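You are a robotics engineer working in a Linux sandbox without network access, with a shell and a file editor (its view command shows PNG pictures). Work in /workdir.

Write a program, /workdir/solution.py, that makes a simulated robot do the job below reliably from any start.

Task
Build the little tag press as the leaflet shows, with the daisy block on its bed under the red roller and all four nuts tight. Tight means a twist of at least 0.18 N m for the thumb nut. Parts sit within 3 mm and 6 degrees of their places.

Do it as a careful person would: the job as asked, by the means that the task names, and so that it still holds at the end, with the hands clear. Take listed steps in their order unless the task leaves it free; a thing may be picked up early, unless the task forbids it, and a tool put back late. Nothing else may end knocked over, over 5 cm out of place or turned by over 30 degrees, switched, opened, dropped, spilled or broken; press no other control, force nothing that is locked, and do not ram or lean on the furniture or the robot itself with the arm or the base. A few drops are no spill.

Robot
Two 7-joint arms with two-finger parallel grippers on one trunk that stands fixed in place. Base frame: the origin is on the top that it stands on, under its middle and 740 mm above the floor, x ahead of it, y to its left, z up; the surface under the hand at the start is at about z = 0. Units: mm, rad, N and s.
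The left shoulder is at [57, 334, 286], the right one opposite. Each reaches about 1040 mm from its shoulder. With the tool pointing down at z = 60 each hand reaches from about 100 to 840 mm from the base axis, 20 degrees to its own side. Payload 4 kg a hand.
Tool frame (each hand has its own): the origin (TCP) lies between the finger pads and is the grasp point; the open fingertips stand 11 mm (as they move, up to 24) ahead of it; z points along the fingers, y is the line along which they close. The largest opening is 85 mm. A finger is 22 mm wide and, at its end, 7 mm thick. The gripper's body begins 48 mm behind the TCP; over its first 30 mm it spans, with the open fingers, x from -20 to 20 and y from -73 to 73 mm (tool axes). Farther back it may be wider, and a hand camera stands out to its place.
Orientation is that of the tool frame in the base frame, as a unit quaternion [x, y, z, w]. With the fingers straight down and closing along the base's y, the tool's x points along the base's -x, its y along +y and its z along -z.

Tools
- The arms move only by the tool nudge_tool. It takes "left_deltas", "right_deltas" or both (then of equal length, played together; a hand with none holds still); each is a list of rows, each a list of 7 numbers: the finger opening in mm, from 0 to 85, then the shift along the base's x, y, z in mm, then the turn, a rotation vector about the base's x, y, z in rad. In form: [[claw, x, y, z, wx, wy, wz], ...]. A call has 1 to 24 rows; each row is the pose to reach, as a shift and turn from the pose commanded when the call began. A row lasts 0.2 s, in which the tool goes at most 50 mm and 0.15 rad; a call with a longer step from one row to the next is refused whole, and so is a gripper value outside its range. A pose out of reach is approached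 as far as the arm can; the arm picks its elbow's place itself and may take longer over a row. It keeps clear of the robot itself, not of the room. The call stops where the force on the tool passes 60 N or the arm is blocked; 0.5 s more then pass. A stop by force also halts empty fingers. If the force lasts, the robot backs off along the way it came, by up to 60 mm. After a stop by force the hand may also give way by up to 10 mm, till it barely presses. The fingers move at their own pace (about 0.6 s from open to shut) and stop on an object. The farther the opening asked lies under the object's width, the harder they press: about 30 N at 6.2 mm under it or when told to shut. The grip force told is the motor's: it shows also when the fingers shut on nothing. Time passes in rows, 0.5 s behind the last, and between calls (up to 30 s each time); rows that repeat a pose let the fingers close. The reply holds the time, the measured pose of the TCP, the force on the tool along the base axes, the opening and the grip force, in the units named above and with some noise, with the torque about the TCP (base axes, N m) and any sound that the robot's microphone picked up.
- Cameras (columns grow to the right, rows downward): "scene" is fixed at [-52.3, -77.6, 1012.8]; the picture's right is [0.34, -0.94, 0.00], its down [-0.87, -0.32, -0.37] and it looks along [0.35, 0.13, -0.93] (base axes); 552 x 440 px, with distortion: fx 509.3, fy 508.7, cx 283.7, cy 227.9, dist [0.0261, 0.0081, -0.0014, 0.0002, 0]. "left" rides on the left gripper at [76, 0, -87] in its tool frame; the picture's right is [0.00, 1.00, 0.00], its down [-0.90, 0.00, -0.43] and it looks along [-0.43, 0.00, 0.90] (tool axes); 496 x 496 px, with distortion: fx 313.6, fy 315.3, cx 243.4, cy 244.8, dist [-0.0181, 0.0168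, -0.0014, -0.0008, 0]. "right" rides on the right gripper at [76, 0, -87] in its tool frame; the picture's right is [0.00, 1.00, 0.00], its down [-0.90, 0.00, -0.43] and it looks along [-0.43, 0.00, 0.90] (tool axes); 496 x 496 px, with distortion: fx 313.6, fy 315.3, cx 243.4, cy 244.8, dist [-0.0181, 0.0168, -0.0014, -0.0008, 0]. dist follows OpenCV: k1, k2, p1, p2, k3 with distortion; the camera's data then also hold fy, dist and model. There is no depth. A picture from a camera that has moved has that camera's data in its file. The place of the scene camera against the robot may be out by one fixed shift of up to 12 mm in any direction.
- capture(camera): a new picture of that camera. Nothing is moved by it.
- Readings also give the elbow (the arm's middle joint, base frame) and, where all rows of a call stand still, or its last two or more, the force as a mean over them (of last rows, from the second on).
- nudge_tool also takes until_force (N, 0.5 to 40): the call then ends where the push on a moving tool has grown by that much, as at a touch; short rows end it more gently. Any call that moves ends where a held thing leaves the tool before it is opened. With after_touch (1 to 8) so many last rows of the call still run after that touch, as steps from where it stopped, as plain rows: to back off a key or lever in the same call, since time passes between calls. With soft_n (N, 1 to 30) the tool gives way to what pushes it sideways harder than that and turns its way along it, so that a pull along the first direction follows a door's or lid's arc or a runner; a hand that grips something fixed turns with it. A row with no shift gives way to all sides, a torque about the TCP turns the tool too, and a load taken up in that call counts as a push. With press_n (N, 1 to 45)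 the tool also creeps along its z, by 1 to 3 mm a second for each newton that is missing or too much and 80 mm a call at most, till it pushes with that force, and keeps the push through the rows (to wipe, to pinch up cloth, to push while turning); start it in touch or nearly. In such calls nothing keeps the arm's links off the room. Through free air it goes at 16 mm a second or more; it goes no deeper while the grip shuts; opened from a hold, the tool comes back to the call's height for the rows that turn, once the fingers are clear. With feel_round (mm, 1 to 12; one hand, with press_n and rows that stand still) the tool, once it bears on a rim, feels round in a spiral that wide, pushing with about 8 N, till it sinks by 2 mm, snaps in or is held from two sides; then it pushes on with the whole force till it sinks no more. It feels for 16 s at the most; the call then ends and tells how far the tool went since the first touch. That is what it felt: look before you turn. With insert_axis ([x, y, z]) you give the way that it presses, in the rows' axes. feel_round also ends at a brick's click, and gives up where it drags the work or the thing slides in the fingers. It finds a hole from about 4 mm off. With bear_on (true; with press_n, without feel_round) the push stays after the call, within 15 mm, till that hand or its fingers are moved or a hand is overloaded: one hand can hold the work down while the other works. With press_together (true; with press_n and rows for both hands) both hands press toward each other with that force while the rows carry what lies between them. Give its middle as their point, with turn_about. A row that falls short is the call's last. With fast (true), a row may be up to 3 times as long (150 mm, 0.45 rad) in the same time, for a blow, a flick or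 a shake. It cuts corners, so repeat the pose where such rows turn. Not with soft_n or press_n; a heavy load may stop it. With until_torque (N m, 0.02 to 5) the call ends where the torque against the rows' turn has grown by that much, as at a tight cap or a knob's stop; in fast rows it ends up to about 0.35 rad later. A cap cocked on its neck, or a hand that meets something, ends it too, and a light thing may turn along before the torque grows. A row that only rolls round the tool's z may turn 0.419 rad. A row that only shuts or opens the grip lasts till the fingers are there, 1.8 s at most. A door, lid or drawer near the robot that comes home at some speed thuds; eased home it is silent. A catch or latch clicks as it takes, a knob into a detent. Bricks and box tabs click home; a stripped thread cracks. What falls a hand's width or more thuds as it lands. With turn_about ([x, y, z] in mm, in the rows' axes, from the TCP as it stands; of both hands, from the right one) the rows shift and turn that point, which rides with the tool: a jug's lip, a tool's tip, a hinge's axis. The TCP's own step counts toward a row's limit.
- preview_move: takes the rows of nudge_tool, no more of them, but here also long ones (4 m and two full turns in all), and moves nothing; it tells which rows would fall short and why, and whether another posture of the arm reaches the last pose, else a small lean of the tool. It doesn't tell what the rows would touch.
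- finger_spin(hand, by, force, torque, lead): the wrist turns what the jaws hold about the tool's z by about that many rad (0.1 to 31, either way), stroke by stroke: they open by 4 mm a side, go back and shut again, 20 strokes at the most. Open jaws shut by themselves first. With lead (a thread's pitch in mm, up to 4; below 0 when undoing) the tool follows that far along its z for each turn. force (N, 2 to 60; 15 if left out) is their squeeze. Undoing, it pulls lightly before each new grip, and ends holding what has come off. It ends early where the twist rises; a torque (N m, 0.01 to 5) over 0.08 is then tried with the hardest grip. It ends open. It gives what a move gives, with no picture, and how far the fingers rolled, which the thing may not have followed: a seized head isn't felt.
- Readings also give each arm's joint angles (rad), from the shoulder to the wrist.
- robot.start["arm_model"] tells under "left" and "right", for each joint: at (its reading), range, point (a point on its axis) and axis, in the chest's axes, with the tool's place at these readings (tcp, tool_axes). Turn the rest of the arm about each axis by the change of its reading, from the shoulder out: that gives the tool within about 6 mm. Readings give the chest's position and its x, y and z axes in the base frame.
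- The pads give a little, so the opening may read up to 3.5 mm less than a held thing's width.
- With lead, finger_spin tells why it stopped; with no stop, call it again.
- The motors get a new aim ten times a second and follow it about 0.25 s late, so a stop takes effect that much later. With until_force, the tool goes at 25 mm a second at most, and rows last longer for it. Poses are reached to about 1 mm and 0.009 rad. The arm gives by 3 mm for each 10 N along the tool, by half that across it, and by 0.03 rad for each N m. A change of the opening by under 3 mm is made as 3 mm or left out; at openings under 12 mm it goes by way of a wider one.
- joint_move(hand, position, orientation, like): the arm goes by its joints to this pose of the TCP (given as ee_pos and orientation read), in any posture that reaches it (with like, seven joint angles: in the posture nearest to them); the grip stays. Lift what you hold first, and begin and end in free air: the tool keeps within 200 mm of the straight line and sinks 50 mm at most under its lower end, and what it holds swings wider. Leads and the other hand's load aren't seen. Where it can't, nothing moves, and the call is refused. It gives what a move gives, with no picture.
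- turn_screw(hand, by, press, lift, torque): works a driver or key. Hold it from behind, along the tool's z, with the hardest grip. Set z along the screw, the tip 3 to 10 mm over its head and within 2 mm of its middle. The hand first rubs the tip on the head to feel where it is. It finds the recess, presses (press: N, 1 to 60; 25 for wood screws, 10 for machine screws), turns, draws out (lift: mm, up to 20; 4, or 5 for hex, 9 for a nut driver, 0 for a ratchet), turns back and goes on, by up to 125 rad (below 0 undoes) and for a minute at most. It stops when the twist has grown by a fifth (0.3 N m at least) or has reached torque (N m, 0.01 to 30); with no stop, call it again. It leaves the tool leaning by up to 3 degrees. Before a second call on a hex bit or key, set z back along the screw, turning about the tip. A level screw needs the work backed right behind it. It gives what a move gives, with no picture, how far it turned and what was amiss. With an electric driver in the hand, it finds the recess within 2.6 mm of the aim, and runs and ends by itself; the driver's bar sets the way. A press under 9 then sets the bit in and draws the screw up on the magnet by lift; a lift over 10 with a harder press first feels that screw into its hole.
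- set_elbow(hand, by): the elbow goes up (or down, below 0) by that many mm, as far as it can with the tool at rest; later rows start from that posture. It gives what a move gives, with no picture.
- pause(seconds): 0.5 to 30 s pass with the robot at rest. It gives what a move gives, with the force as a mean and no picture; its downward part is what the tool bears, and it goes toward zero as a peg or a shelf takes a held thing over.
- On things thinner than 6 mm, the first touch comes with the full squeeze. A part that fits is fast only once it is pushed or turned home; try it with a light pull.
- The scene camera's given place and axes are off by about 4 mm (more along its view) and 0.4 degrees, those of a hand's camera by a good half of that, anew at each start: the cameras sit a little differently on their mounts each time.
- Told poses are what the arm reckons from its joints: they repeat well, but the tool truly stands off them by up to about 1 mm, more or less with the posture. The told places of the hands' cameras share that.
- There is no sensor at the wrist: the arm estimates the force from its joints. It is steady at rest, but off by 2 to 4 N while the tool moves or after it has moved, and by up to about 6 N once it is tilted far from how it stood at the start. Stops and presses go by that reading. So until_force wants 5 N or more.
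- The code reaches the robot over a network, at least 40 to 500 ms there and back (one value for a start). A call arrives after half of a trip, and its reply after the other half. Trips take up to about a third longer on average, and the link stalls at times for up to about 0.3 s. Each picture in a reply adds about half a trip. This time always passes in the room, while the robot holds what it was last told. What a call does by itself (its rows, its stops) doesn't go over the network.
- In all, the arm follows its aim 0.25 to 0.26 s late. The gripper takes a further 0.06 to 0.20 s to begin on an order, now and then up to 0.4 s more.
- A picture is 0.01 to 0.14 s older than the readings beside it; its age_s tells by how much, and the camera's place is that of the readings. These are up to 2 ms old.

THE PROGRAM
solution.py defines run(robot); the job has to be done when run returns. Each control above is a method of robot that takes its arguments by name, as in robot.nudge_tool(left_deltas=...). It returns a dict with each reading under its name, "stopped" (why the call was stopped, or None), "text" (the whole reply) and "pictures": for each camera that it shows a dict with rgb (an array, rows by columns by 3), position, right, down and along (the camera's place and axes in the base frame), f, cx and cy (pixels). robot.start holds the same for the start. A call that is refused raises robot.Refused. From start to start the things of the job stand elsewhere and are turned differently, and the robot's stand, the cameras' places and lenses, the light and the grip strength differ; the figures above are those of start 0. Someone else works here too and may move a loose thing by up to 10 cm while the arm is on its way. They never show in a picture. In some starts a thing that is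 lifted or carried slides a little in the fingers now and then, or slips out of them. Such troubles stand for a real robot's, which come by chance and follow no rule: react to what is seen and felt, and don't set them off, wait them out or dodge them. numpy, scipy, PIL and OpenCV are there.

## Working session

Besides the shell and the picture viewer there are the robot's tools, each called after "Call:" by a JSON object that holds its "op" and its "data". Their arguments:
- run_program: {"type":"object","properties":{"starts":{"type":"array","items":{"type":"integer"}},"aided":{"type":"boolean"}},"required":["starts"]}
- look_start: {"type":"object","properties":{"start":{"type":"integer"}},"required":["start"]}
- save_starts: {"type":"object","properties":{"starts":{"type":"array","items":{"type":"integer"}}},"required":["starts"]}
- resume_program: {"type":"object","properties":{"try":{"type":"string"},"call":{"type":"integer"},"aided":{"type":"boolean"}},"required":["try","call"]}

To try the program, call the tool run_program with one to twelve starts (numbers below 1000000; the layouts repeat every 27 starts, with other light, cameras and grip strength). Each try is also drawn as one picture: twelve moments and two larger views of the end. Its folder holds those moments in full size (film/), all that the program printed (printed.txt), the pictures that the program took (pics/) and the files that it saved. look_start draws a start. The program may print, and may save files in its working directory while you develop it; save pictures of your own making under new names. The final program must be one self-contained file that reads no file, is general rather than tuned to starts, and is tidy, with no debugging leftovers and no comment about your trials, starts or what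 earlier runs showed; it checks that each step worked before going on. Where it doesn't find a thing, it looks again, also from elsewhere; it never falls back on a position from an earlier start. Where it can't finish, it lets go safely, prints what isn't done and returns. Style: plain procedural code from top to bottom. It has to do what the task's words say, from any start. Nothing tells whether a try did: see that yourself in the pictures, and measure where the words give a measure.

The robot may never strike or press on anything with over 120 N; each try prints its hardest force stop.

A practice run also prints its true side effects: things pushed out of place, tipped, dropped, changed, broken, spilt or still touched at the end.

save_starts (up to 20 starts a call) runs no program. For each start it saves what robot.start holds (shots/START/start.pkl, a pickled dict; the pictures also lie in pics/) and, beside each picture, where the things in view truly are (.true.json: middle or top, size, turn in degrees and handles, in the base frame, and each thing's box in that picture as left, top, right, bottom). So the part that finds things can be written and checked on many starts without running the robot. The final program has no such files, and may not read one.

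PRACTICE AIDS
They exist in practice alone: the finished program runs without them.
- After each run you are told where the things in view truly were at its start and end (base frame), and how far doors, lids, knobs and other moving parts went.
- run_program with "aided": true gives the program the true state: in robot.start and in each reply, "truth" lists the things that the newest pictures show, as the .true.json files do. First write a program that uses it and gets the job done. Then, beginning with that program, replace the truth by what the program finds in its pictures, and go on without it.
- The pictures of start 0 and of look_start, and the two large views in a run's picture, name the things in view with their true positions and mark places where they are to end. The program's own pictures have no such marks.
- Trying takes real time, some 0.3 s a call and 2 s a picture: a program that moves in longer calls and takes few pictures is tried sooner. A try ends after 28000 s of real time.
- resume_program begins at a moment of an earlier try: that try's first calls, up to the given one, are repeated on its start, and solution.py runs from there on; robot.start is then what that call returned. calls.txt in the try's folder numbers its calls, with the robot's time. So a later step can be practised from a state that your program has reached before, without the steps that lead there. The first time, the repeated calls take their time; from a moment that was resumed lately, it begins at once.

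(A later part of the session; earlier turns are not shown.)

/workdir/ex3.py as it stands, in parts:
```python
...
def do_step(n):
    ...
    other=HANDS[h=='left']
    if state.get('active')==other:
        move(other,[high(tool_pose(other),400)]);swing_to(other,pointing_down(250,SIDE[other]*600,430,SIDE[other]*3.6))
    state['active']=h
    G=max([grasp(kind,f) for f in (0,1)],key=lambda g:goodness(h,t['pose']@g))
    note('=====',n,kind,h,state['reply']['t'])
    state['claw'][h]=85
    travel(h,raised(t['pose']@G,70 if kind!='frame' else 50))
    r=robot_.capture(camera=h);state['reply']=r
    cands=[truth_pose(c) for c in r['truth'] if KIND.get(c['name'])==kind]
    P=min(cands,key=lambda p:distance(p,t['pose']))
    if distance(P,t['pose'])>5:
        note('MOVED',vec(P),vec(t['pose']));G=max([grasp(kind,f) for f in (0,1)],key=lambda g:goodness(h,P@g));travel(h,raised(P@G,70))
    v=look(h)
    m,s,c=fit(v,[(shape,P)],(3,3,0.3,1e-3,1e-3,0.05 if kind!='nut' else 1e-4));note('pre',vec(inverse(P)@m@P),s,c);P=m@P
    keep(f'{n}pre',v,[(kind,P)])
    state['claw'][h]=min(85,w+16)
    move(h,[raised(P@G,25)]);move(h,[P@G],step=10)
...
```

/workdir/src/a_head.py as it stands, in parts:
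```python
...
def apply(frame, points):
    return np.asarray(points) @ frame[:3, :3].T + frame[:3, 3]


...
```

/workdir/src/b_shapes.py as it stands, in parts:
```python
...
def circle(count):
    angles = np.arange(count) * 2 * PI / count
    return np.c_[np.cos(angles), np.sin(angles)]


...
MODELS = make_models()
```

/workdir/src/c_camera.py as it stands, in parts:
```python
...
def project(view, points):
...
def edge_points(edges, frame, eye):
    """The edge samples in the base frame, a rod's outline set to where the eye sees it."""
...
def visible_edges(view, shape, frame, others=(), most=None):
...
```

Call:
{"op": "run_program", "data": {"starts": [23,20], "aided": true}}

```text
start 23: the program crashed; ended at 33 s after 11 calls; force stops 0; side effects: none; picture: runs/010_start23/film.png
truly, at the start (base frame, mm): tag press base middle [357.0, 95.0, 69.0], turned 90.0 degrees; side frame middle [127.0, 196.0, 50.0], turned -114.0 degrees; bearing block middle [444.0, 368.0, 25.0], turned 62.0 degrees; pressure block middle [347.0, 227.0, 9.0], turned -178.0 degrees; bridge bar middle [378.0, 534.0, 5.0], turned 168.0 degrees; side frame middle [210.0, -163.0, 50.0], turned -62.0 degrees; bearing block middle [362.0, -361.0, 25.0], turned -75.0 degrees; pressure block middle [491.0, -191.0, 9.0], turned 76.0 degrees; bridge bar middle [373.0, 307.0, 5.0], turned 173.0 degrees; steel roller middle [306.0, 395.0, 21.0], turned -95.0 degrees; rubber roller middle [312.0, 463.0, 22.0], turned -95.0 degrees; press bed middle [390.0, -150.0, 7.0], turned 112.0 degrees; daisy relief block middle [581.0, -190.0, 9.0], turned 20.0 degrees; thumb nut middle [137.0, -63.0, 8.0], turned 135.0 degrees; thumb nut middle [373.0, -288.0, 8.0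], turned 21.0 degrees; thumb nut middle [566.0, -349.0, 8.0], turned -113.0 degrees
truly, at the end (base frame, mm): tag press base middle [357.0, 95.0, 69.0], turned 90.0 degrees; side frame middle [127.0, 196.0, 50.0], turned -114.0 degrees; bearing block middle [444.0, 368.0, 25.0], turned 62.0 degrees; pressure block middle [347.0, 227.0, 9.0], turned -178.0 degrees; bridge bar middle [378.0, 534.0, 5.0], turned 168.0 degrees; side frame middle [210.0, -163.0, 50.0], turned -62.0 degrees; bearing block middle [362.0, -361.0, 25.0], turned -75.0 degrees; pressure block middle [491.0, -191.0, 9.0], turned 76.0 degrees; bridge bar middle [373.0, 307.0, 5.0], turned 173.0 degrees; steel roller middle [306.0, 395.0, 21.0], turned -95.0 degrees; rubber roller middle [312.0, 463.0, 22.0], turned -95.0 degrees; press bed middle [390.0, -150.0, 7.0], turned 112.0 degrees; daisy relief block middle [581.0, -190.0, 9.0], turned 20.0 degrees; thumb nut middle [137.0, -63.0, 8.0], turned 135.0 degrees; thumb nut middle [373.0, -288.0, 8.0], turned 21.0 degrees; thumb nut middle [566.0, -349.0, 8.0], turned -113.0 degrees
Traceback (most recent call last):
  File "solution.py", line 600, in run
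    for n in range(13): do_step(n)
                        ~~~~~~~^^^
  File "solution.py", line 540, in do_step
    v=look(h)
  File "solution.py", line 444, in look
    view = hand_view(picture, reading(hand, "ee_pos"), reading(hand, "opening"), state["mount"][hand])
                              ~~~~~~~^^^^^^^^^^^^^^^^
  File "solution.py", line 435, in reading
    return state["reply"][f"{hand}_{name}"]
           ~~~~~~~~~~~~~~^^^^^^^^^^^^^^^^^^
KeyError: 'right_ee_pos'

start 20: the program crashed; ended at 27 s after 11 calls; force stops 0; side effects: none; picture: runs/010_start20/film.png
truly, at the start (base frame, mm): tag press base middle [353.0, 64.0, 69.0], turned -105.0 degrees; side frame middle [520.0, 298.0, 50.0], turned 83.0 degrees; bearing block middle [177.0, 67.0, 25.0], turned -24.0 degrees; pressure block middle [213.0, -39.0, 9.0], turned -164.0 degrees; bridge bar middle [183.0, 139.0, 5.0], turned -6.0 degrees; side frame middle [294.0, -178.0, 50.0], turned -3.0 degrees; bearing block middle [249.0, -233.0, 25.0], turned 140.0 degrees; pressure block middle [103.0, -78.0, 9.0], turned 20.0 degrees; steel roller middle [286.0, 316.0, 21.0], turned -107.0 degrees; rubber roller middle [306.0, 381.0, 22.0], turned -107.0 degrees; press bed middle [382.0, -360.0, 7.0], turned -85.0 degrees; daisy relief block middle [499.0, -370.0, 9.0], turned -100.0 degrees; thumb nut middle [167.0, 18.0, 8.0], turned -85.0 degrees; thumb nut middle [415.0, -129.0, 8.0], turned 38.0 degrees; thumb nut middle [289.0, -458.0, 8.0], turned -171.0 degrees; thumb nut middle [306.0, -406.0, 8.0], turned -27.0 degrees
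truly, at the end (base frame, mm): tag press base middle [353.0, 64.0, 69.0], turned -105.0 degrees; side frame middle [520.0, 298.0, 50.0], turned 83.0 degrees; bearing block middle [177.0, 67.0, 25.0], turned -24.0 degrees; pressure block middle [213.0, -39.0, 9.0], turned -164.0 degrees; bridge bar middle [183.0, 139.0, 5.0], turned -6.0 degrees; side frame middle [294.0, -178.0, 50.0], turned -3.0 degrees; bearing block middle [249.0, -233.0, 25.0], turned 140.0 degrees; pressure block middle [103.0, -78.0, 9.0], turned 20.0 degrees; bridge bar middle [190.0, -280.0, 5.0], turned -170.0 degrees; steel roller middle [286.0, 316.0, 21.0], turned -107.0 degrees; rubber roller middle [306.0, 381.0, 22.0], turned -107.0 degrees; press bed middle [382.0, -360.0, 7.0], turned -85.0 degrees; daisy relief block middle [499.0, -370.0, 9.0], turned -100.0 degrees; thumb nut middle [167.0, 18.0, 8.0], turned -85.0 degrees; thumb nut middle [289.0, -458.0, 8.0], turned -171.0 degrees; thumb nut middle [306.0, -406.0, 8.0], turned -27.0 degrees
Traceback (most recent call last):
  File "solution.py", line 600, in run
    for n in range(13): do_step(n)
                        ~~~~~~~^^^
  File "solution.py", line 540, in do_step
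    v=look(h)
  File "solution.py", line 444, in look
    view = hand_view(picture, reading(hand, "ee_pos"), reading(hand, "opening"), state["mount"][hand])
                              ~~~~~~~^^^^^^^^^^^^^^^^
  File "solution.py", line 435, in reading
    return state["reply"][f"{hand}_{name}"]
           ~~~~~~~~~~~~~~^^^^^^^^^^^^^^^^^^
KeyError: 'left_ee_pos'
```

```bash
cd /workdir; sed -i "s/r=robot_.capture(camera=h);state\['reply'\]=r/r=robot_.capture(camera=h)/; s/for c in r\['truth'\] if KIND.get(c\['name'\])==kind\]/for c in r['truth'] if KIND.get(c['name'])==kind]+[t['pose']]/" ex3.py; cat src/[a-e]_*.py ex3.py > solution.py; rm -rf runs/010_*
```

```text
(no output)
```

Call:
{"op": "run_program", "data": {"starts": [23,20], "aided": true}}

```text
start 23: the program ran to its end; ended at 784 s after 363 calls; force stops 0; side effects: none; picture: runs/011_start23/film.png
truly, at the start (base frame, mm): tag press base middle [357.0, 95.0, 69.0], turned 90.0 degrees; side frame middle [127.0, 196.0, 50.0], turned -114.0 degrees; bearing block middle [444.0, 368.0, 25.0], turned 62.0 degrees; pressure block middle [347.0, 227.0, 9.0], turned -178.0 degrees; bridge bar middle [378.0, 534.0, 5.0], turned 168.0 degrees; side frame middle [210.0, -163.0, 50.0], turned -62.0 degrees; bearing block middle [362.0, -361.0, 25.0], turned -75.0 degrees; pressure block middle [491.0, -191.0, 9.0], turned 76.0 degrees; bridge bar middle [373.0, 307.0, 5.0], turned 173.0 degrees; steel roller middle [306.0, 395.0, 21.0], turned -95.0 degrees; rubber roller middle [312.0, 463.0, 22.0], turned -95.0 degrees; press bed middle [390.0, -150.0, 7.0], turned 112.0 degrees; daisy relief block middle [581.0, -190.0, 9.0], turned 20.0 degrees; thumb nut middle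 [137.0, -63.0, 8.0], turned 135.0 degrees; thumb nut middle [373.0, -288.0, 8.0], turned 21.0 degrees; thumb nut middle [566.0, -349.0, 8.0], turned -113.0 degrees
truly, at the end (base frame, mm): tag press base middle [357.0, 95.0, 69.0], turned 90.0 degrees; side frame middle [308.0, 94.0, 67.0], turned 89.0 degrees; bearing block middle [308.0, 94.0, 72.0], turned -90.0 degrees; pressure block middle [308.0, 94.0, 107.0], turned 88.0 degrees; bridge bar middle [308.0, 95.0, 122.0], turned 90.0 degrees; side frame middle [407.0, 95.0, 67.0], turned 90.0 degrees; bearing block middle [408.0, 95.0, 72.0], turned -89.0 degrees; pressure block middle [407.0, 95.0, 107.0], turned 90.0 degrees; bridge bar middle [407.0, 94.0, 122.0], turned 90.0 degrees; steel roller middle [357.0, 94.0, 37.0], turned -90.0 degrees; rubber roller middle [357.0, 94.0, 96.0], turned -90.0 degrees; press bed middle [391.0, -150.0, 7.0], turned 112.0 degrees; daisy relief block middle [357.0, 95.0, 61.0], turned -89.0 degrees; thumb nut middle [308.0, 122.0, 134.0], turned 80.0 degrees; thumb nut middle [373.0, -288.0, 8.0], turned 21.0 degrees; thumb nut middle [566.0, -349.0, 8.0], turned -113.0 degrees

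start 20: the program ran to its end; ended at 517 s after 337 calls; force stops 5, the hardest at 75 N; side effects: none; picture: runs/011_start20/film.png
truly, at the start (base frame, mm): tag press base middle [353.0, 64.0, 69.0], turned -105.0 degrees; side frame middle [520.0, 298.0, 50.0], turned 83.0 degrees; bearing block middle [177.0, 67.0, 25.0], turned -24.0 degrees; pressure block middle [213.0, -39.0, 9.0], turned -164.0 degrees; bridge bar middle [183.0, 139.0, 5.0], turned -6.0 degrees; side frame middle [294.0, -178.0, 50.0], turned -3.0 degrees; bearing block middle [249.0, -233.0, 25.0], turned 140.0 degrees; pressure block middle [103.0, -78.0, 9.0], turned 20.0 degrees; steel roller middle [286.0, 316.0, 21.0], turned -107.0 degrees; rubber roller middle [306.0, 381.0, 22.0], turned -107.0 degrees; press bed middle [382.0, -360.0, 7.0], turned -85.0 degrees; daisy relief block middle [499.0, -370.0, 9.0], turned -100.0 degrees; thumb nut middle [167.0, 18.0, 8.0], turned -85.0 degrees; thumb nut middle [415.0, -129.0, 8.0], turned 38.0 degrees; thumb nut middle [289.0, -458.0, 8.0], turned -171.0 degrees; thumb nut middle [306.0, -406.0, 8.0], turned -27.0 degrees
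truly, at the end (base frame, mm): tag press base middle [315.0, 71.0, 69.0], turned -105.0 degrees; side frame middle [362.0, 60.0, 67.0], turned 75.0 degrees; bearing block middle [411.0, 58.0, 11.0], turned -123.0 degrees; pressure block middle [483.0, -6.0, 11.0], turned -92.0 degrees; bridge bar middle [442.0, 35.0, 34.0], turned -114.0 degrees; side frame middle [445.0, -68.0, 11.0], turned -105.0 degrees; bearing block middle [300.0, 69.0, 89.0], turned 76.0 degrees; pressure block middle [347.0, 68.0, 77.0], turned -57.0 degrees; bridge bar middle [190.0, -280.0, 5.0], turned -170.0 degrees; steel roller middle [314.0, 76.0, 34.0], turned -110.0 degrees; rubber roller middle [402.0, 48.0, 71.0], turned -106.0 degrees; press bed middle [316.0, 98.0, 59.0], turned 64.0 degrees; daisy relief block middle [329.0, 39.0, 56.0], turned -110.0 degrees; thumb nut middle [359.0, -1.0, 25.0], turned -7.0 degrees; thumb nut middle [457.0, -126.0, 8.0], turned -103.0 degrees; thumb nut middle [289.0, -458.0, 8.0], turned -171.0 degrees
truly, parts that move: embossing roller carrier plate slides from 0 (shut) to 250 (open) mm: 0 at the start, 0 to 0 on the way, 0 at the end
```

```bash
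cd /workdir; cut -c1-420 runs/011_start23/log.txt
```

```text
left 0.92 [ 74.46  -0.24 -86.31]
right 0.99 [ 7.764e+01 -5.000e-02 -9.021e+01]
===== 0 frame right 19.9
pre [ 0.48  0.7  -1.04  0.05 -0.01  0.85] 0.86 520
at grasp err [-0.13  0.03  0.26 -0.24  0.1  -0.2 ] [ 0.1 -1.3  0.9]
opening 74.1 25.9 [ 0.3 -1.9  1.7]
inhand [-0.23 -0.59  0.64 -0.05 -0.02  0.27] 0.78 458 [-0.2 -0.9 -3.7] 74.1
hover inhand [-0.16  0.02  0.08 -0.04  0.18  0.05] 0.78 458
press [-0.4   0.48 -0.14  0.04  0.01 -0.03] 0.84 388
off [ 9.0000e-01 -3.5000e-01  1.3204e+02  3.0000e-02 -1.2000e-01 -1.7000e-01]
hover inhand [-0.    0.    0.   -0.01  0.    0.03] 0.78 458
press [-0.16  0.14 -0.12  0.05 -0.   -0.06] 0.82 388
off [-2.0000e-02  3.4000e-01  1.2801e+02 -2.0000e-02 -1.1000e-01 -1.5000e-01]
entry True None [ 1.0000e-01 -6.0000e-02  1.1801e+02 -1.0000e-02 -6.0000e-02  3.5000e-01] [-1.1 -0.8 -2.5]
mid True None [ 0.13  0.05  8.31 -0.01  0.06 -0.11] [-0.4 -1.3 -2.1]
down False [ 0.54 -0.16  1.71 -0.01  0.06 -0.11] [-0.6 -1.3 -2.3]
placed [0.85 0.02 1.7  0.25 0.02 0.29] 0.82 506
===== 1 frame left 78.5
pre [-0.59 -0.45 -0.98  0.03 -0.01 -0.15] 0.85 520
at grasp err [ 0.38  0.09  0.92 -0.14  0.11  0.2 ] [ 0.3 -0.8  1.1]
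opening 74.1 25.6 [0.  0.5 2.3]
inhand [-0.39 -0.17  0.58  0.01  0.17  0.  ] 0.8 459 [-0.3  1.7 -0.7] 74.1
hover inhand [ 0.22  0.01 -0.24 -0.03  0.17  0.01] 0.76 457
press [ 0.21  0.04  0.2  -0.01  0.02 -0.46] 0.64 583
off [ 3.3000e-01 -6.7000e-01  1.3183e+02  1.0000e-01 -1.7000e-01  4.8000e-01]
hover inhand [ 0.   -0.01 -0.01  0.    0.   -0.01] 0.75 457
press [-0.   -0.2   0.23 -0.01  0.01  0.  ] 0.65 586
off [-7.7000e-01  2.2000e-01  1.2841e+02 -1.0000e-02  5.0000e-01  4.7000e-01]
entry True None [ 4.8000e-01 -2.0000e-02  1.1731e+02  3.0000e-02 -2.8000e-01 -7.0000e-02] [ 0.9 -0.5 -2.2]
mid True None [ 0.34  0.4   8.71  0.15 -0.28 -0.07] [-0.5 -0.3 -0.7]
down False [-0.4  -0.34  2.11 -0.31  0.07 -0.07] [-0.7 -1.3 -2.1]
placed [-0.12 -0.27  1.93  0.12 -0.04  0.03] 0.83 506
===== 2 steel left 124.8
pre [ 0.21  0.47 -0.14 -0.   -0.01 -0.04] 0.75 114
at grasp err [-0.12  0.37  0.11 -0.12 -0.23 -0.11] [-0.4 -0.5  0.4]
opening 29.2 25.4 [-0.5 -0.4  0.6]
inhand [ 0.03 -0.07  0.54  0.03  1.2   0.1 ] 0.79 80 [-1.2 -1.1 -1.6] 29.2
hover inhand [ 0.03  0.03 -0.17 -0.01 -0.34 -0.02] 0.77 79
press [-0.36 -0.45  0.22  0.03 -0.03  0.2 ] 0.79 846
off [-3.10e-01  3.30e-01  9.75e+01  5.00e-02  2.90e-01 -2.30e-01]
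hover inhand [ 0.01  0.06 -0.12 -0.02 -0.15  0.08] 0.78 79
press [ 0.32 -0.15  0.52  0.   -0.02 -0.04] 0.77 829
off [-2.800e-01 -8.000e-01  9.299e+01  2.000e-02  4.400e-01  2.400e-01]
entry True None [-1.700e-01  5.200e-01  8.199e+01 -2.500e-01  8.000e-02 -3.500e-01] [ 0.1 -0.5 -2.6]
mid True None [-0.38 -0.3   7.99  0.1  -0.03  0.11] [ 0.3 -1.  -1.4]
down False [ 0.56 -0.3   0.1   0.1  -0.49 -0.01] [-0.4 -0.8 -1.1]
placed [ 0.12 -0.35  0.51 -0.   -0.41  0.13] 0.87 103
===== 3 bed right 177.0
pre [ 0.27  0.38 -0.75 -0.01 -0.01  0.62] 0.96 399
at grasp err [ 0.24  0.1  -0.48 -0.01 -0.01  0.24] [-0.3 -0.5  0.3]
opening 57.3 25.4 [-0.3 -1.4  0.3]
inhand [-2.18  0.07 -0.41 -0.11 -0.25  0.61] 0.09 245 [-0.7 -0.6 -0.3] 0.8
hover inhand [ 0.8   0.02  0.36 -0.27 -0.04  0.35] 0.09 185
press [-0.13  0.2   0.04  0.02 -0.01  0.16] 0.76 682
off [ 0.49 -1.35 14.16  0.02  0.18 -0.6 ]
hover inhand [ 0.11 -0.37 -0.29  0.38  2.01  0.65] 0.1 179
press [ 0.03 -0.1   0.27  0.03  0.01 -0.03] 0.73 675
off [ 0.53 -0.88 11.34 -1.99 -0.21 -0.72]
entry True None [-0.49  0.59  0.88  0.29 -0.02 -0.21] [-0.4 -1.7  0. ]
down True [ 0.6  -0.28 -3.42  0.18 -0.02  0.25] [ 0.4 -1.4  1.1]
placed [ 0.06 -3.46  9.4   1.06  0.1   0.08] 0.3 380
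===== 4 daisy right 213.1
pre [-0.62 -0.18 -0.32  0.01 -0.    0.43] 0.92 191
at grasp err [-0.17 -0.15  0.07  0.07  0.09  0.23] [ 0.  -0.2  0. ]
opening 49.9 25.5 [ 0.3 -0.6 -0.3]
inhand [-0.45 -0.05  0.11  0.04  0.27  0.11] 0.88 156 [-0.5 -0.5  0.4] 49.9
hover inhand [ 0.43  0.04 -0.23  0.1  -0.61 -0.05] 0.9 156
press [ 0.22  0.01 -0.02  0.02 -0.    0.03] 0.61 865
off [ 0.93  0.52 12.12 -0.72 -0.02  0.24]
hover inhand [ 0.07 -0.   -0.09  0.1  -0.02  0.16] 0.86 156
press [-0.24  0.04  0.05  0.02 -0.01  0.01] 0.62 848
off [-0.22  0.11  8.06 -0.05  0.17 -0.41]
entry True None [ 0.22  0.15 -2.44 -0.04  0.1   0.07] [-1.1 -0.5  1.2]
down True [-0.58 -0.75 -2.44 -0.04  0.1   0.07] [-0.7 -0.3  0.5]
placed [-0.41 -0.03 -7.46  1.02 -0.03  0.26] 0.88 156
===== 5 bearing left 266.8
pre [-0.25  0.37 -0.19  0.    0.01 -0.36] 0.86 213
at grasp err [ 0.88  0.48 -0.43  0.15 -0.03  0.14] [-0.9 -1.   1.1]
opening 21.8 26.2 [-1.  -1.1  1.1]
inhand [-0.12  0.08  0.68 -0.24 -0.2  -0.22] 0.86 171 [-0.2 -0.9 -1. ] 21.8
hover inhand [ 0.15 -0.13  0.19 -0.02 -0.42  0.38] 0.84 171
press [ 0.48 -0.24  0.08  0.03 -0.05 -0.23] 0.65 1301
off [ 0.37 -0.97 74.83 -0.12  0.49 -0.16]
hover inhand [ 0.37 -0.05  0.15 -0.04 -0.52  0.13] 0.9 171
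press [ 0.07 -0.14  0.13  0.01 -0.   -0.05] 0.61 1279
off [ 0.41  0.73 70.65  0.09  0.33  0.24]
entry True None [-4.800e-01 -2.700e-01  6.104e+01 -1.300e-01 -4.000e-02  1.900e-01] [-0.8 -2.  -0.1]
mid True None [ 0.19 -0.12  8.74 -0.2  -0.11 -0.3 ] [-0.7 -1.3  2.6]
down True [ 0.01 -0.17 -2.66 -0.2  -0.11 -0.3 ] [-2.4 -1.9  2.4]
placed [ 1.5  -1.   -0.1  -1.11 -0.15  0.36] 0.95 145
===== 6 bearing right 314.3
pre [-0.3  -0.8  -0.15  0.   -0.01  0.6 ] 0.94 211
at grasp err [-0.49 -0.08 -0.29  0.14  0.19 -0.25] [-0.5  0.8 -0.6]
opening 21.8 25.6 [-0.5  0.3 -0.5]
inhand [-0.3   0.07  0.74  0.26 -1.31  0.19] 0.85 171 [-0.8 -1.9  0.1] 21.8
hover inhand [ 0.08 -0.03  0.06 -0.08 -0.01 -0.07] 0.87 171
press [-1.12  0.55 -0.2  -0.05  0.1   0.16] 0.56 1339
off [-0.56 -0.24 74.76 -0.21 -0.09  0.2 ]
hover inhand [-0.02 -0.01  0.04 -0.03 -0.    0.04] 0.87 171
press [-0.24  0.09  0.31 -0.04  0.07 -0.03] 0.55 1340
off [2.000e-02 2.400e-01 7.097e+01 3.000e-02 3.800e-01 1.700e-01]
entry True None [-4.300e-01 -3.800e-01  6.017e+01 -1.100e-01 -6.000e-02 -3.700e-01] [ 0.1 -1.   1.4]
mid True None [-0.4   0.16  7.87 -0.1  -0.06  0.11] [ 0.9 -0.2  1.5]
down True [ 0.1   0.34 -2.33  0.14  0.02  0.11] [-0.8 -1.3 -1. ]
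placed [-1.41  1.17  0.35  1.02  0.08  1.24] 0.87 142
===== 7 rubber left 364.8
pre [ 0.39  0.75 -0.82 -0.   -0.03  0.62] 0.71 189
at grasp err [-0.85 -0.03 -0.05 -0.11  0.09 -0.36] [ 0.2 -0.4  1.4]
opening 31.6 25.5 [ 0.  -0.5  1.7]
inhand [ 0.47  0.1  -0.6  -0.04 -1.98  0.05] 0.49 91 [ 0.2 -2.6 -0.7] 31.6
hover inhand [ 0.06 -0.17 -0.1   0.06 -0.17 -0.14] 0.58 91
press [ 0.08 -0.32 -0.47 -0.04 -0.03  0.3 ] 0.59 774
off [7.000e-02 1.000e-02 3.751e+01 1.400e-01 8.000e-02 2.700e-01]
hover inhand [-0.08 -0.29 -0.04  0.11  0.38 -0.41] 0.58 91
press [ 0.16 -0.18 -0.36 -0.03 -0.02 -0.03] 0.54 764
off [-0.34  0.34 32.62 -0.05 -0.14  0.35]
entry True None [ 0.08 -0.17 22.62 -0.08 -0.17 -0.13] [-1.5 -1.5  0.4]
mid True None [ 0.2  -0.36  8.42 -0.08 -0.17 -0.13] [-0.9 -2.  -1.1]
down False [-0.3   0.44  0.81  0.26  0.63 -0.01] [-0.5 -1.8  0.2]
placed [-0.05  0.08 -2.47  0.    0.21 -0.57] 0.81 150
===== 8 pressure left 400.4
pre [ 0.17  0.25 -0.09  0.   -0.   -0.03] 0.94 121
at grasp err [-0.13 -0.46 -0.23  0.12 -0.11  0.36] [-0.6 -1.5  2. ]
opening 21.8 25.9 [-0.3 -1.4  2.4]
inhand [-0.76 -0.08  1.08 -0.02  0.05  0.04] 0.8 89 [-0.8 -0.4  0.6] 21.8
hover inhand [ 0.31 -0.08  0.39 -0.04 -1.23 -0.2 ] 0.78 89
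press [ 0.66 -0.5   0.18  0.   -0.06 -0.52] 0.59 1109
off [-0.42  0.64 24.4   0.18 -1.04  0.82]
hover inhand [ 0.14 -0.05  0.27 -0.12 -0.89 -0.02] 0.76 89
press [ 0.14  0.06  0.24  0.01 -0.04 -0.05] 0.6 1056
off [ 6.900e-01  5.900e-01  1.949e+01  2.600e-01 -9.400e-01  1.000e-02]
entry True None [ 0.53 -0.36 12.19  0.19 -0.23  0.04] [-1.7  0.7  3.8]
mid True None [-0.19  0.01  6.09 -0.3  -0.06  0.05] [1.1 0.9 0.6]
down True [ 0.11 -0.49  5.59  0.02 -0.07 -0.44] [-0.6  2.8  2. ]
placed [-0.64 -0.26 -1.63 -0.34  0.01 -0.26] 0.82 112
===== 9 pressure right 441.4
pre [-0.25  0.9  -0.07  0.    0.   -0.31] 0.92 121
at grasp err [-0.59  1.22  0.09  0.02  0.16  0.23] [-0.1 -1.2  0.2]
opening 21.8 26.2 [-0.2 -1.2  0.2]
inhand [-0.36 -0.04  1.13 -0.04 -0.58  0.26] 0.97 88 [-1.2 -0.1 -0.9] 21.8
hover inhand [-0.06 -0.06  0.25 -0.02 -0.33 -0.09] 0.82 88
press [-1.21  0.67 -0.52 -0.05 -0.01  0.64] 0.54 1137
off [ 0.74 -0.09 24.98  0.15  0.26 -0.61]
hover inhand [-0.05 -0.02  0.21 -0.03  0.06 -0.08] 0.83 88
press [-0.18  0.2  -0.18 -0.03  0.    0.08] 0.53 1115
off [ 0.43 -0.36 20.31  0.14  0.18 -0.11]
entry True None [-0.58 -0.26 10.51 -0.18 -0.13  0.39] [-0.3 -2.  -0.3]
mid True None [-0.14  0.09  8.31 -0.26 -0.05 -0.1 ] [ 1.3 -2.9  0.4]
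down True [ 0.6   0.14  3.91 -0.01  0.19 -0.1 ] [ 0.5 -0.9 -0.1]
placed [ 0.47  0.04 -1.25  0.01  0.2  -0.11] 0.65 112
===== 10 bar left 486.8
pre [-0.15  0.46 -0.25 -0.    0.01  0.08] 0.97 136
at grasp err [-0.38 -0.1  -0.05 -0.01 -0.12 -0.22] [0.9 0.1 1.8]
opening 16.0 25.4 [0.8 0.3 3.6]
inhand [-0.54 -0.    0.19 -0.01  0.3  -0.17] 0.83 84 [ 0.1 -1.5 -0.6] 16.0
hover inhand [ 0.23  0.04  0.31  0.03 -0.5   0.02] 0.95 86
press [ 1.53 -0.81 -0.96  0.02 -0.02 -0.29] 0.58 1103
off [-1.82  0.29 31.36 -0.08 -0.31  0.39]
hover inhand [-0.04  0.02  0.12 -0.02 -0.1   0.04] 0.94 86
press [-0.03  0.02 -0.06 -0.   -0.    0.01] 0.59 1071
off [-0.3   0.3  25.5  -0.05 -0.4  -0.17]
entry True None [ 0.11  0.32 16.39  0.21 -0.02 -0.23] [-0.8 -1.3  1. ]
mid True None [ 0.28  0.53  7.39 -0.19  0.22  0.26] [-0.1 -1.3  0.8]
down False [ 0.05 -0.4   0.69 -0.03  0.06 -0.06] [ 0.3 -1.5  2. ]
placed [ 0.8  -0.41 -0.51  0.03 -0.39  0.14] 0.9 128
===== 11 bar left 520.9
pre [-0.26  0.76 -0.25 -0.    0.01 -0.02] 0.95 136
at grasp err [-0.67  0.8  -0.25  0.24  0.09  0.09] [ 0.  -0.1  0.8]
opening 16.0 25.9 [-0.5  0.   2. ]
inhand [-0.22  0.03  0.28 -0.02  0.19  0.06] 0.92 86 [-0.4 -1.8 -0.2] 16.0
hover inhand [ 0.1  -0.02  0.47 -0.06 -0.48  0.05] 0.97 86
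press [-0.13  0.47  0.08  0.04 -0.01  0.19] 0.6 1126
off [-0.12 -1.36 29.64  0.06 -0.71 -0.18]
hover inhand [-0.02  0.04  0.17  0.04 -0.22 -0.12] 0.98 86
press [-0.06 -0.13  0.27  0.03 -0.02  0.01] 0.59 1096
off [ 0.05  0.3  25.93 -0.13 -0.21 -0.08]
entry True None [ 0.21  0.33 15.44  0.18  0.05 -0.05] [ 0.3 -0.2 -0.2]
mid True None [ 0.3   0.32  8.74  0.18  0.05 -0.05] [ 0.9 -1.  -1. ]
down False [-0.38  0.46  0.44  0.1  -0.03 -0.05] [-0.7 -0.4  2. ]
placed [-0.16  0.67 -0.8   0.07 -0.61 -0.13] 0.95 124
===== 12 nut right 563.9
pre [ 0.41  0.55 -0.07 -0.    0.   -0.  ] 0.96 80
at grasp err [-0.08 -0.23 -0.25  0.09 -0.21 -0.03] [ 1.  -1.3 -0.2]
opening 26.1 26.1 [ 1.  -0.8  0.6]
inhand [-0.72 -0.12  1.34 -0.13  0.96  0.02] 0.95 76 [ 1.  -0.3 -0.8] 26.1
hover inhand [-0.18 -0.01  0.2  -0.11  0.06  0.01] 0.99 77
press [-0.32  0.22 -0.69  0.06 -0.01  0.05] 0.57 1275
off [ 1.1   0.   20.34  0.24  0.16 -0.4 ]
hover inhand [-0.08 -0.03  0.19 -0.05 -0.13  0.01] 0.97 77
press [-0.05  0.29 -0.29  0.03 -0.01  0.01] 0.58 1251
off [ 0.16 -0.04 16.29 -0.35  0.07  0.1 ]
entry False stopped in row 7 (right hand): the force on the tool changed by as much as was asked; the commanded pose now lies on the row's line, as far along as the tool got [0.86 0.57 6.1  0.3  0.02 0.11] [0.1 0.7 0.1]
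down False [0.86 0.57 6.1  0.3  0.02 0.11] [ 0.3  0.4 -0.2]
spin  {'stopped': None, 't': 657.0, 'fingers rolled': 15.01, 'strokes': 6, 'pictures': {}} [   1.61   -0.7     4.68    1.06    2.24 -140.11]
spin  {'stopped': None, 't': 729.3, 'fingers rolled': 15.708, 'strokes': 6, 'pictures': {}} [   1.1    -0.75    3.38    0.47    2.1  -140.84]
spin  {'stopped': 'the twist at the wrist rose to the torque asked for', 't': 780.3, 'fingers rolled': 7.418, 'strokes': 5, 'pictures': {}} [ 0.21  1.11  2.19 -0.17 -0.46 32.65]
placed [ 0.53  0.24  0.36 -0.18 -0.04 -0.  ] 0.93 81
```

View /workdir/runs/011_start23/film.png

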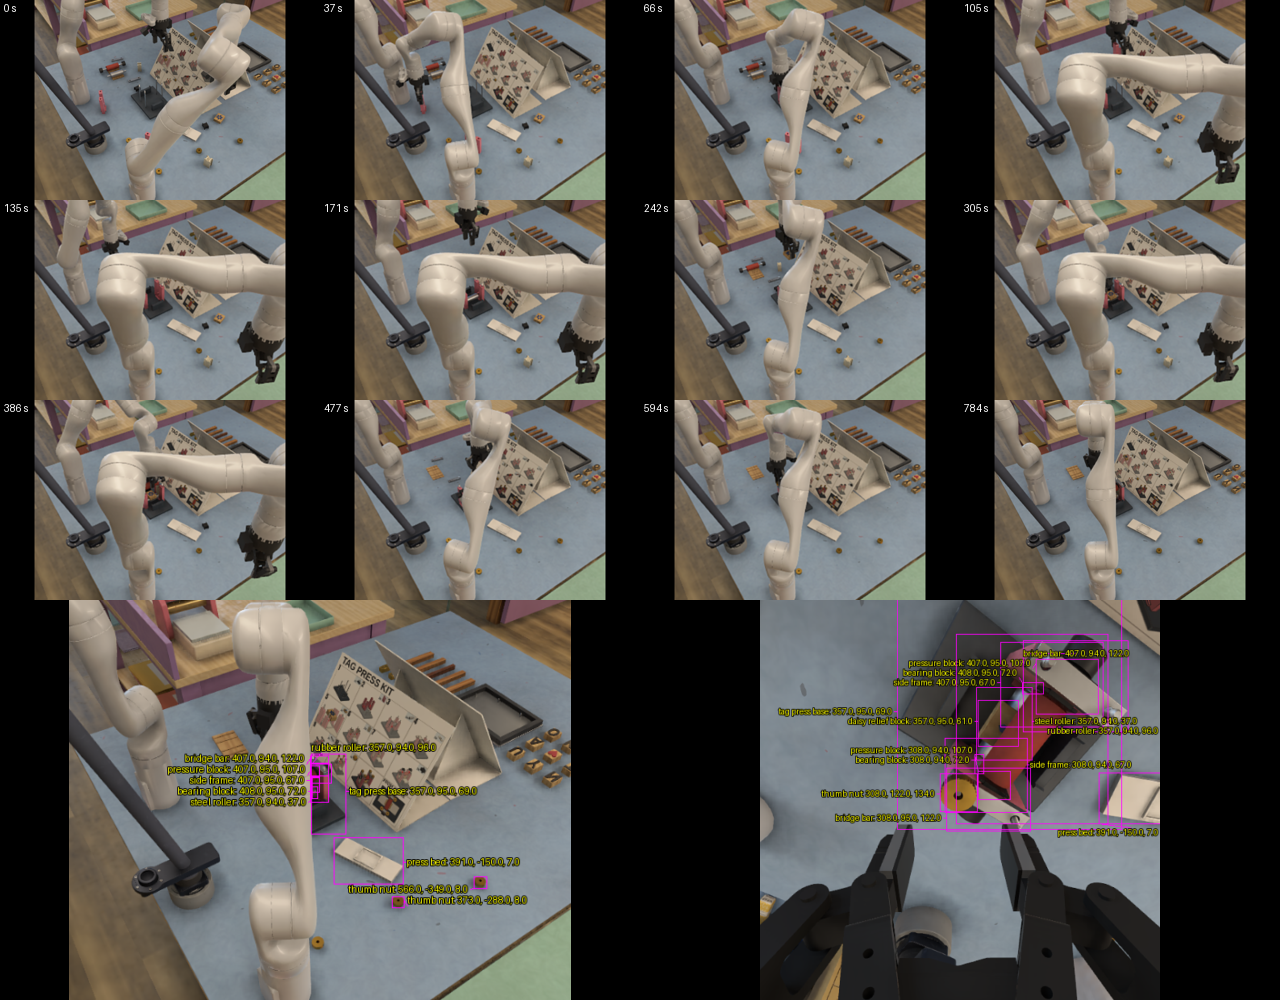

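```bash
cd /workdir; head -60 runs/011_start20/log.txt | cut -c1-200; cat > ov.py <<'E'
import pickle,sys,numpy as np,cv2,glob
exec(''.join(open(f).read() for f in sorted(glob.glob('src/[a-c]_*.py'))))
def revive(v):
    v['image']=cv2.GaussianBlur(v['rgb'].astype(np.float32),(0,0),0.7);return v
def overlay(v,things,centre=None,half=248,size=600,gamma=0.8,dots=True):
    th=[(MODELS[k],p) for k,p in things]
    u=np.array([248,248.]) if centre is None else project(v,np.array(centre,float))
    s=size/(2*half);M=np.array([[s,0,size/2-s*u[0]],[0,s,size/2-s*u[1]]])
    im=cv2.warpAffine(v['rgb'][:,:,::-1],M,(size,size),flags=cv2.INTER_CUBIC)
    im=(255*(im/255.)**gamma).astype(np.uint8)
    if dots:
      for i,(sh,p) in enumerate(th):
        e=visible_edges(v,sh,p,th[:i]+th[i+1:])
        if not len(e): continue
        px=project(v,edge_points(e,p,v['camera'][:3,3])[0])@M[:,:2].T+M[:,2]
        for q in px: cv2.circle(im,(int(q[0]*8),int(q[1]*8)),8,[(0,255,0),(255,255,0),(0,255,255)][i%3],-1,cv2.LINE_AA,3)
    return im
def sheet(ims,n,name):
    while len(ims)%n: ims=ims+[ims[0]*0]
    cv2.imwrite(name,np.vstack([np.hstack(ims[i:i+n]) for i in range(0,len(ims),n)]))
def load(run): return {t:(revive(v),th) for t,v,th in pickle.load(open(f'runs/{run}/views.pkl','rb'))}
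E
python - <<'E'
from ov import *
V=load('011_start23')
ims=[]
for t in ('0hover1','1after','2after'):
    v,th=V[t]; b=[p for k,p in th if k=='base'][0]
    ims+=[overlay(v,th,apply(b,(0,0,60)),170,660),]
for t in ('0hover1','1after','2after'):
    v,th=V[t]; b=[p for k,p in th if k=='base'][0]
    ims+=[overlay(v,th,apply(b,(0,0,60)),170,660,dots=False),]
sheet(ims,3,'v/a.png')
E
```

```text
left 0.98 [ 77.76  -2.21 -91.7 ]
right 0.98 [ 7.632e+01 -8.000e-02 -8.616e+01]
===== 0 frame left 18.8
pre [-0.48 -0.06 -0.8  -0.01  0.03 -0.02] 0.82 520
at grasp err [ 0.25  0.33  0.5  -0.1  -0.23  0.09] [-1.7 -1.7 -0.1]
opening 74.0 29.7 [-1.4 -1.6 -0.2]
inhand [-0.84 -0.14  0.66 -0.04  0.48  0.06] 0.77 458 [-0.9 -0.4 -3.9] 74.0
hover inhand [ 0.   -0.04  0.   -0.07  0.32 -0.05] 0.78 457
press [ 0.83 -0.19 -0.08  0.01  0.    0.43] 0.76 293
off [  0.41  -1.48 131.72  -0.27  -0.18  -0.31]
hover inhand [ 0.06  0.   -0.06 -0.03 -0.03 -0.04] 0.77 458
press [-0.37  0.16  0.02  0.01  0.01  0.06] 0.81 299
off [-4.6000e-01  2.8000e-01  1.2816e+02  3.0000e-02  2.9000e-01  1.6000e-01]
entry True None [ 4.2000e-01 -3.7000e-01  1.1795e+02 -1.4000e-01 -1.9000e-01  3.0000e-02] [-1.8 -1.1 -4.7]
mid True None [-0.02  0.08  7.45 -0.14 -0.19  0.03] [-0.7 -1.2 -2.8]
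down False [-0.21  0.39  1.76  0.05  0.18  0.04] [-0.5  0.  -3.5]
placed [-0.83 -1.29  1.79 -0.3   0.16 -0.13] 0.75 506
===== 1 frame right 62.6
pre [ 0.44  0.14 -0.79 -0.03 -0.02  0.12] 0.85 520
at grasp err [-0.77 -0.18  0.11  0.11  0.27 -0.29] [2.1 0.9 0.9]
opening 74.0 29.7 [1.8 1.2 1.4]
inhand [-0.45  0.12  0.46 -0.12  0.19  0.34] 0.78 460 [ 0.8  1.5 -0.9] 74.0
swing failed
hover inhand [-0.08  0.04 -0.04 -0.25 -0.17  0.18] 0.06 284
press [-0.47  0.59 -0.05  0.01 -0.   -0.18] 0.58 307
off [-2.0000e-01  8.9000e-01  1.3243e+02 -6.0000e-02 -6.4000e-01 -3.0000e-02]
hover inhand [ 0.15 -0.13 -0.05  0.07 -0.09 -0.16] 0.07 285
press [-0.02  0.18  0.11  0.01  0.   -0.09] 0.67 295
off [  0.14   0.3  128.48   0.14  -0.15   0.22]
entry True None [-2.5000e-01  2.2000e-01  1.1768e+02 -7.0000e-02  4.3000e-01  1.3000e-01] [1.1 1.7 1. ]
mid False stopped in row 22 (right hand): the force on the tool changed by as much as was asked; the commanded pose now lies on the row's line, as far along as the tool got [ 0.24 -0.29 12.08 -0.2  -0
down False [ 0.14 -0.69 12.18 -0.33 -0.18  0.13] [0.2 1.5 1.9]
placed [-0.09  0.11 -0.   -0.09 -0.3  -0.22] 0.01 506
===== 2 steel right 100.5
swing failed
pre [ 0.05  0.23 -0.07 -0.    0.01  0.64] 0.71 115
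at grasp err [ 0.53  0.68  0.38 -0.03 -0.24 -0.14] [0.  1.6 1. ]
opening 29.2 29.9 [0.  1.5 1.1]
inhand [ 0.1  -0.01  0.38  0.    1.43  0.  ] 0.83 81 [1.  0.5 0.1] 29.2
swing failed
hover inhand [-0.04 -0.09  0.17  0.03 -0.45 -0.09] 0.35 80
press [ 2.17  0.23  0.04 -0.01 -0.07  0.44] 0.1 876
off [-4.100e-01  2.150e+00  9.694e+01  7.000e-02 -5.200e-01 -2.600e-01]
hover inhand [ 0.04 -0.03  0.11  0.01 -0.04 -0.05] 0.31 80
press [ 0.3   1.15  0.13  0.   -0.01 -0.24] 0.12 850
off [-7.800e-01  1.000e-02  9.259e+01 -3.900e-01 -2.700e-01  9.000e-02]
entry False stopped in row 6 (right hand): the force on the tool changed by as much as was asked; the commanded pose now lies on the row's line, as far along as the tool got [-6.300e-01  9.000e-02  8.
down False [-6.600e-01  2.200e-01  8.878e+01  1.400e-01 -2.000e-02  2.000e-01] [-1.1  1.4 -1. ]
placed [ 0.29 -0.65 -0.04 -0.    0.03 -0.42] 0.14 104
===== 3 bed right 123.7
pre [ 0.59  0.15 -0.8   0.02 -0.01  0.3 ] 0.99 399
at grasp err [-0.28 -0.1   0.17  0.01 -0.02  0.03] [-0.3  0.4  1.2]
opening 57.2 29.6 [0.1 2.4 4.6]
inhand [-0.42  0.02  0.55 -0.1   0.38 -0.19] 0.85 326 [ 2.3  1.4 -0.6] 57.2
move failed ight_gripper_force: 29.4
right_joint angles: [0.578, 0.637, -0.585, 1.553, 0.403, 1.066, 1.618]
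right_elbow: [271.1, -200.1, 625.8]
right joints allow a turn about the tool's z of: [5.934, -1.92]
chest position: [0.0, 0.1, 285.8]
chest axes: [[1.0, 0.0, 0.0002], [0.0, 1.0, 0.0], [-0.0002, 0.0, 1.0]]
```

View /workdir/v/a.png

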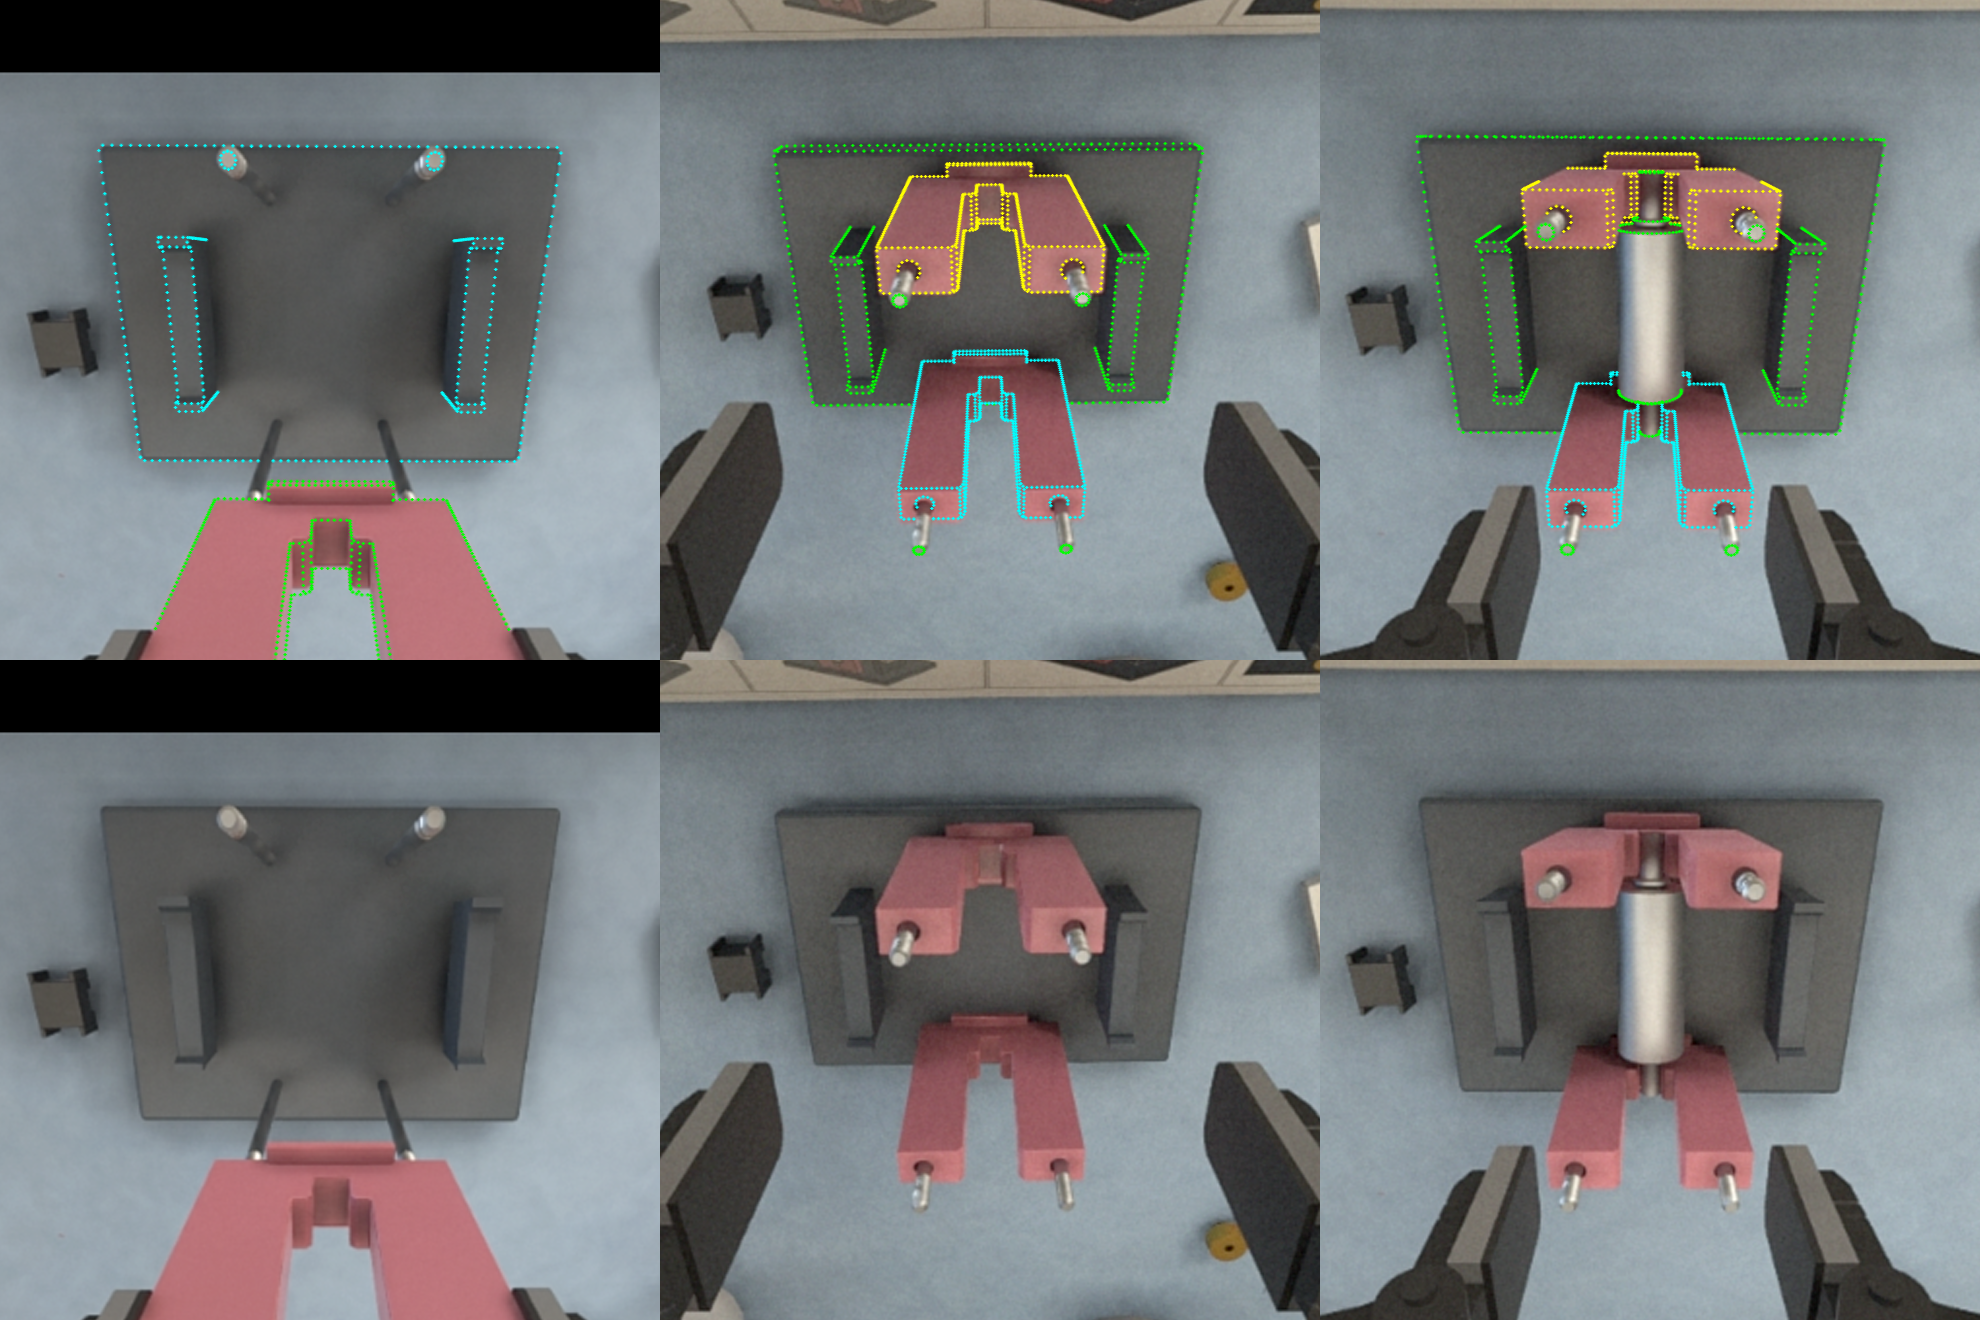

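```bash
cd /workdir; sed -n 30,75p runs/011_start20/calls.txt | cut -c1-200; ls runs/011_start20/ runs/011_start20/film; tail -32 runs/011_start23/calls.txt | cut -c1-150
```

```text
30 52.7 s nudge_tool
31 54.1 s nudge_tool
32 54.2 s capture
33 56.0 s nudge_tool
34 62.6 s joint_move
35 64.0 s nudge_tool
36 67.3 s joint_move
37 69.1 s nudge_tool
38 69.2 s capture
39 69.2 s capture
40 70.3 s nudge_tool
41 71.6 s nudge_tool
42 73.3 s nudge_tool
43 74.4 s nudge_tool
44 74.5 s capture
45 76.3 s nudge_tool
46 78.7 s joint_move
47 81.2 s nudge_tool
48 82.2 s nudge_tool
49 82.2 s capture
50 83.7 s nudge_tool
51 83.7 s capture
52 85.8 s nudge_tool
53 91.2 s nudge_tool
54 92.2 s pause
55 92.3 s capture
56 97.9 s nudge_tool
57 99.2 s nudge_tool
58 100.5 s nudge_tool
59 100.6 s capture
60 102.0 s nudge_tool
61 104.7 s nudge_tool
62 104.8 s capture
63 104.8 s capture
64 106.0 s nudge_tool
65 107.4 s nudge_tool
66 108.5 s nudge_tool
67 109.7 s nudge_tool
68 109.7 s capture
69 111.6 s nudge_tool
70 114.7 s nudge_tool
71 115.7 s nudge_tool
72 115.7 s capture
73 117.4 s nudge_tool
74 117.5 s capture
75 119.3 s nudge_tool
runs/011_start20/:
calls.txt
film
film.png
log.txt
pics
printed.txt
solution.py
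views.pkl

runs/011_start20/film:
00_0s.png
01_31s.png
02_56s.png
03_81s.png
04_112s.png
05_146s.png
06_175s.png
07_224s.png
08_279s.png
09_348s.png
10_435s.png
11_517s.png
332 557.7 s nudge_tool
333 563.9 s joint_move
334 565.4 s nudge_tool
335 570.5 s joint_move
336 572.7 s nudge_tool
337 572.9 s capture
338 573.1 s capture
339 574.5 s nudge_tool
340 575.9 s nudge_tool
341 577.2 s nudge_tool
342 578.4 s nudge_tool
343 578.5 s capture
344 581.0 s nudge_tool
345 585.2 s joint_move
346 586.9 s nudge_tool
347 587.9 s nudge_tool
348 588.0 s capture
349 589.9 s nudge_tool
350 590.0 s capture
351 592.8 s nudge_tool
352 594.0 s pause
353 594.1 s capture
354 657.0 s finger_spin
355 657.2 s capture
356 729.3 s finger_spin
357 729.5 s capture
358 780.3 s finger_spin
359 780.5 s capture
360 781.6 s nudge_tool
361 782.9 s nudge_tool
362 784.2 s nudge_tool
363 784.3 s capture
```

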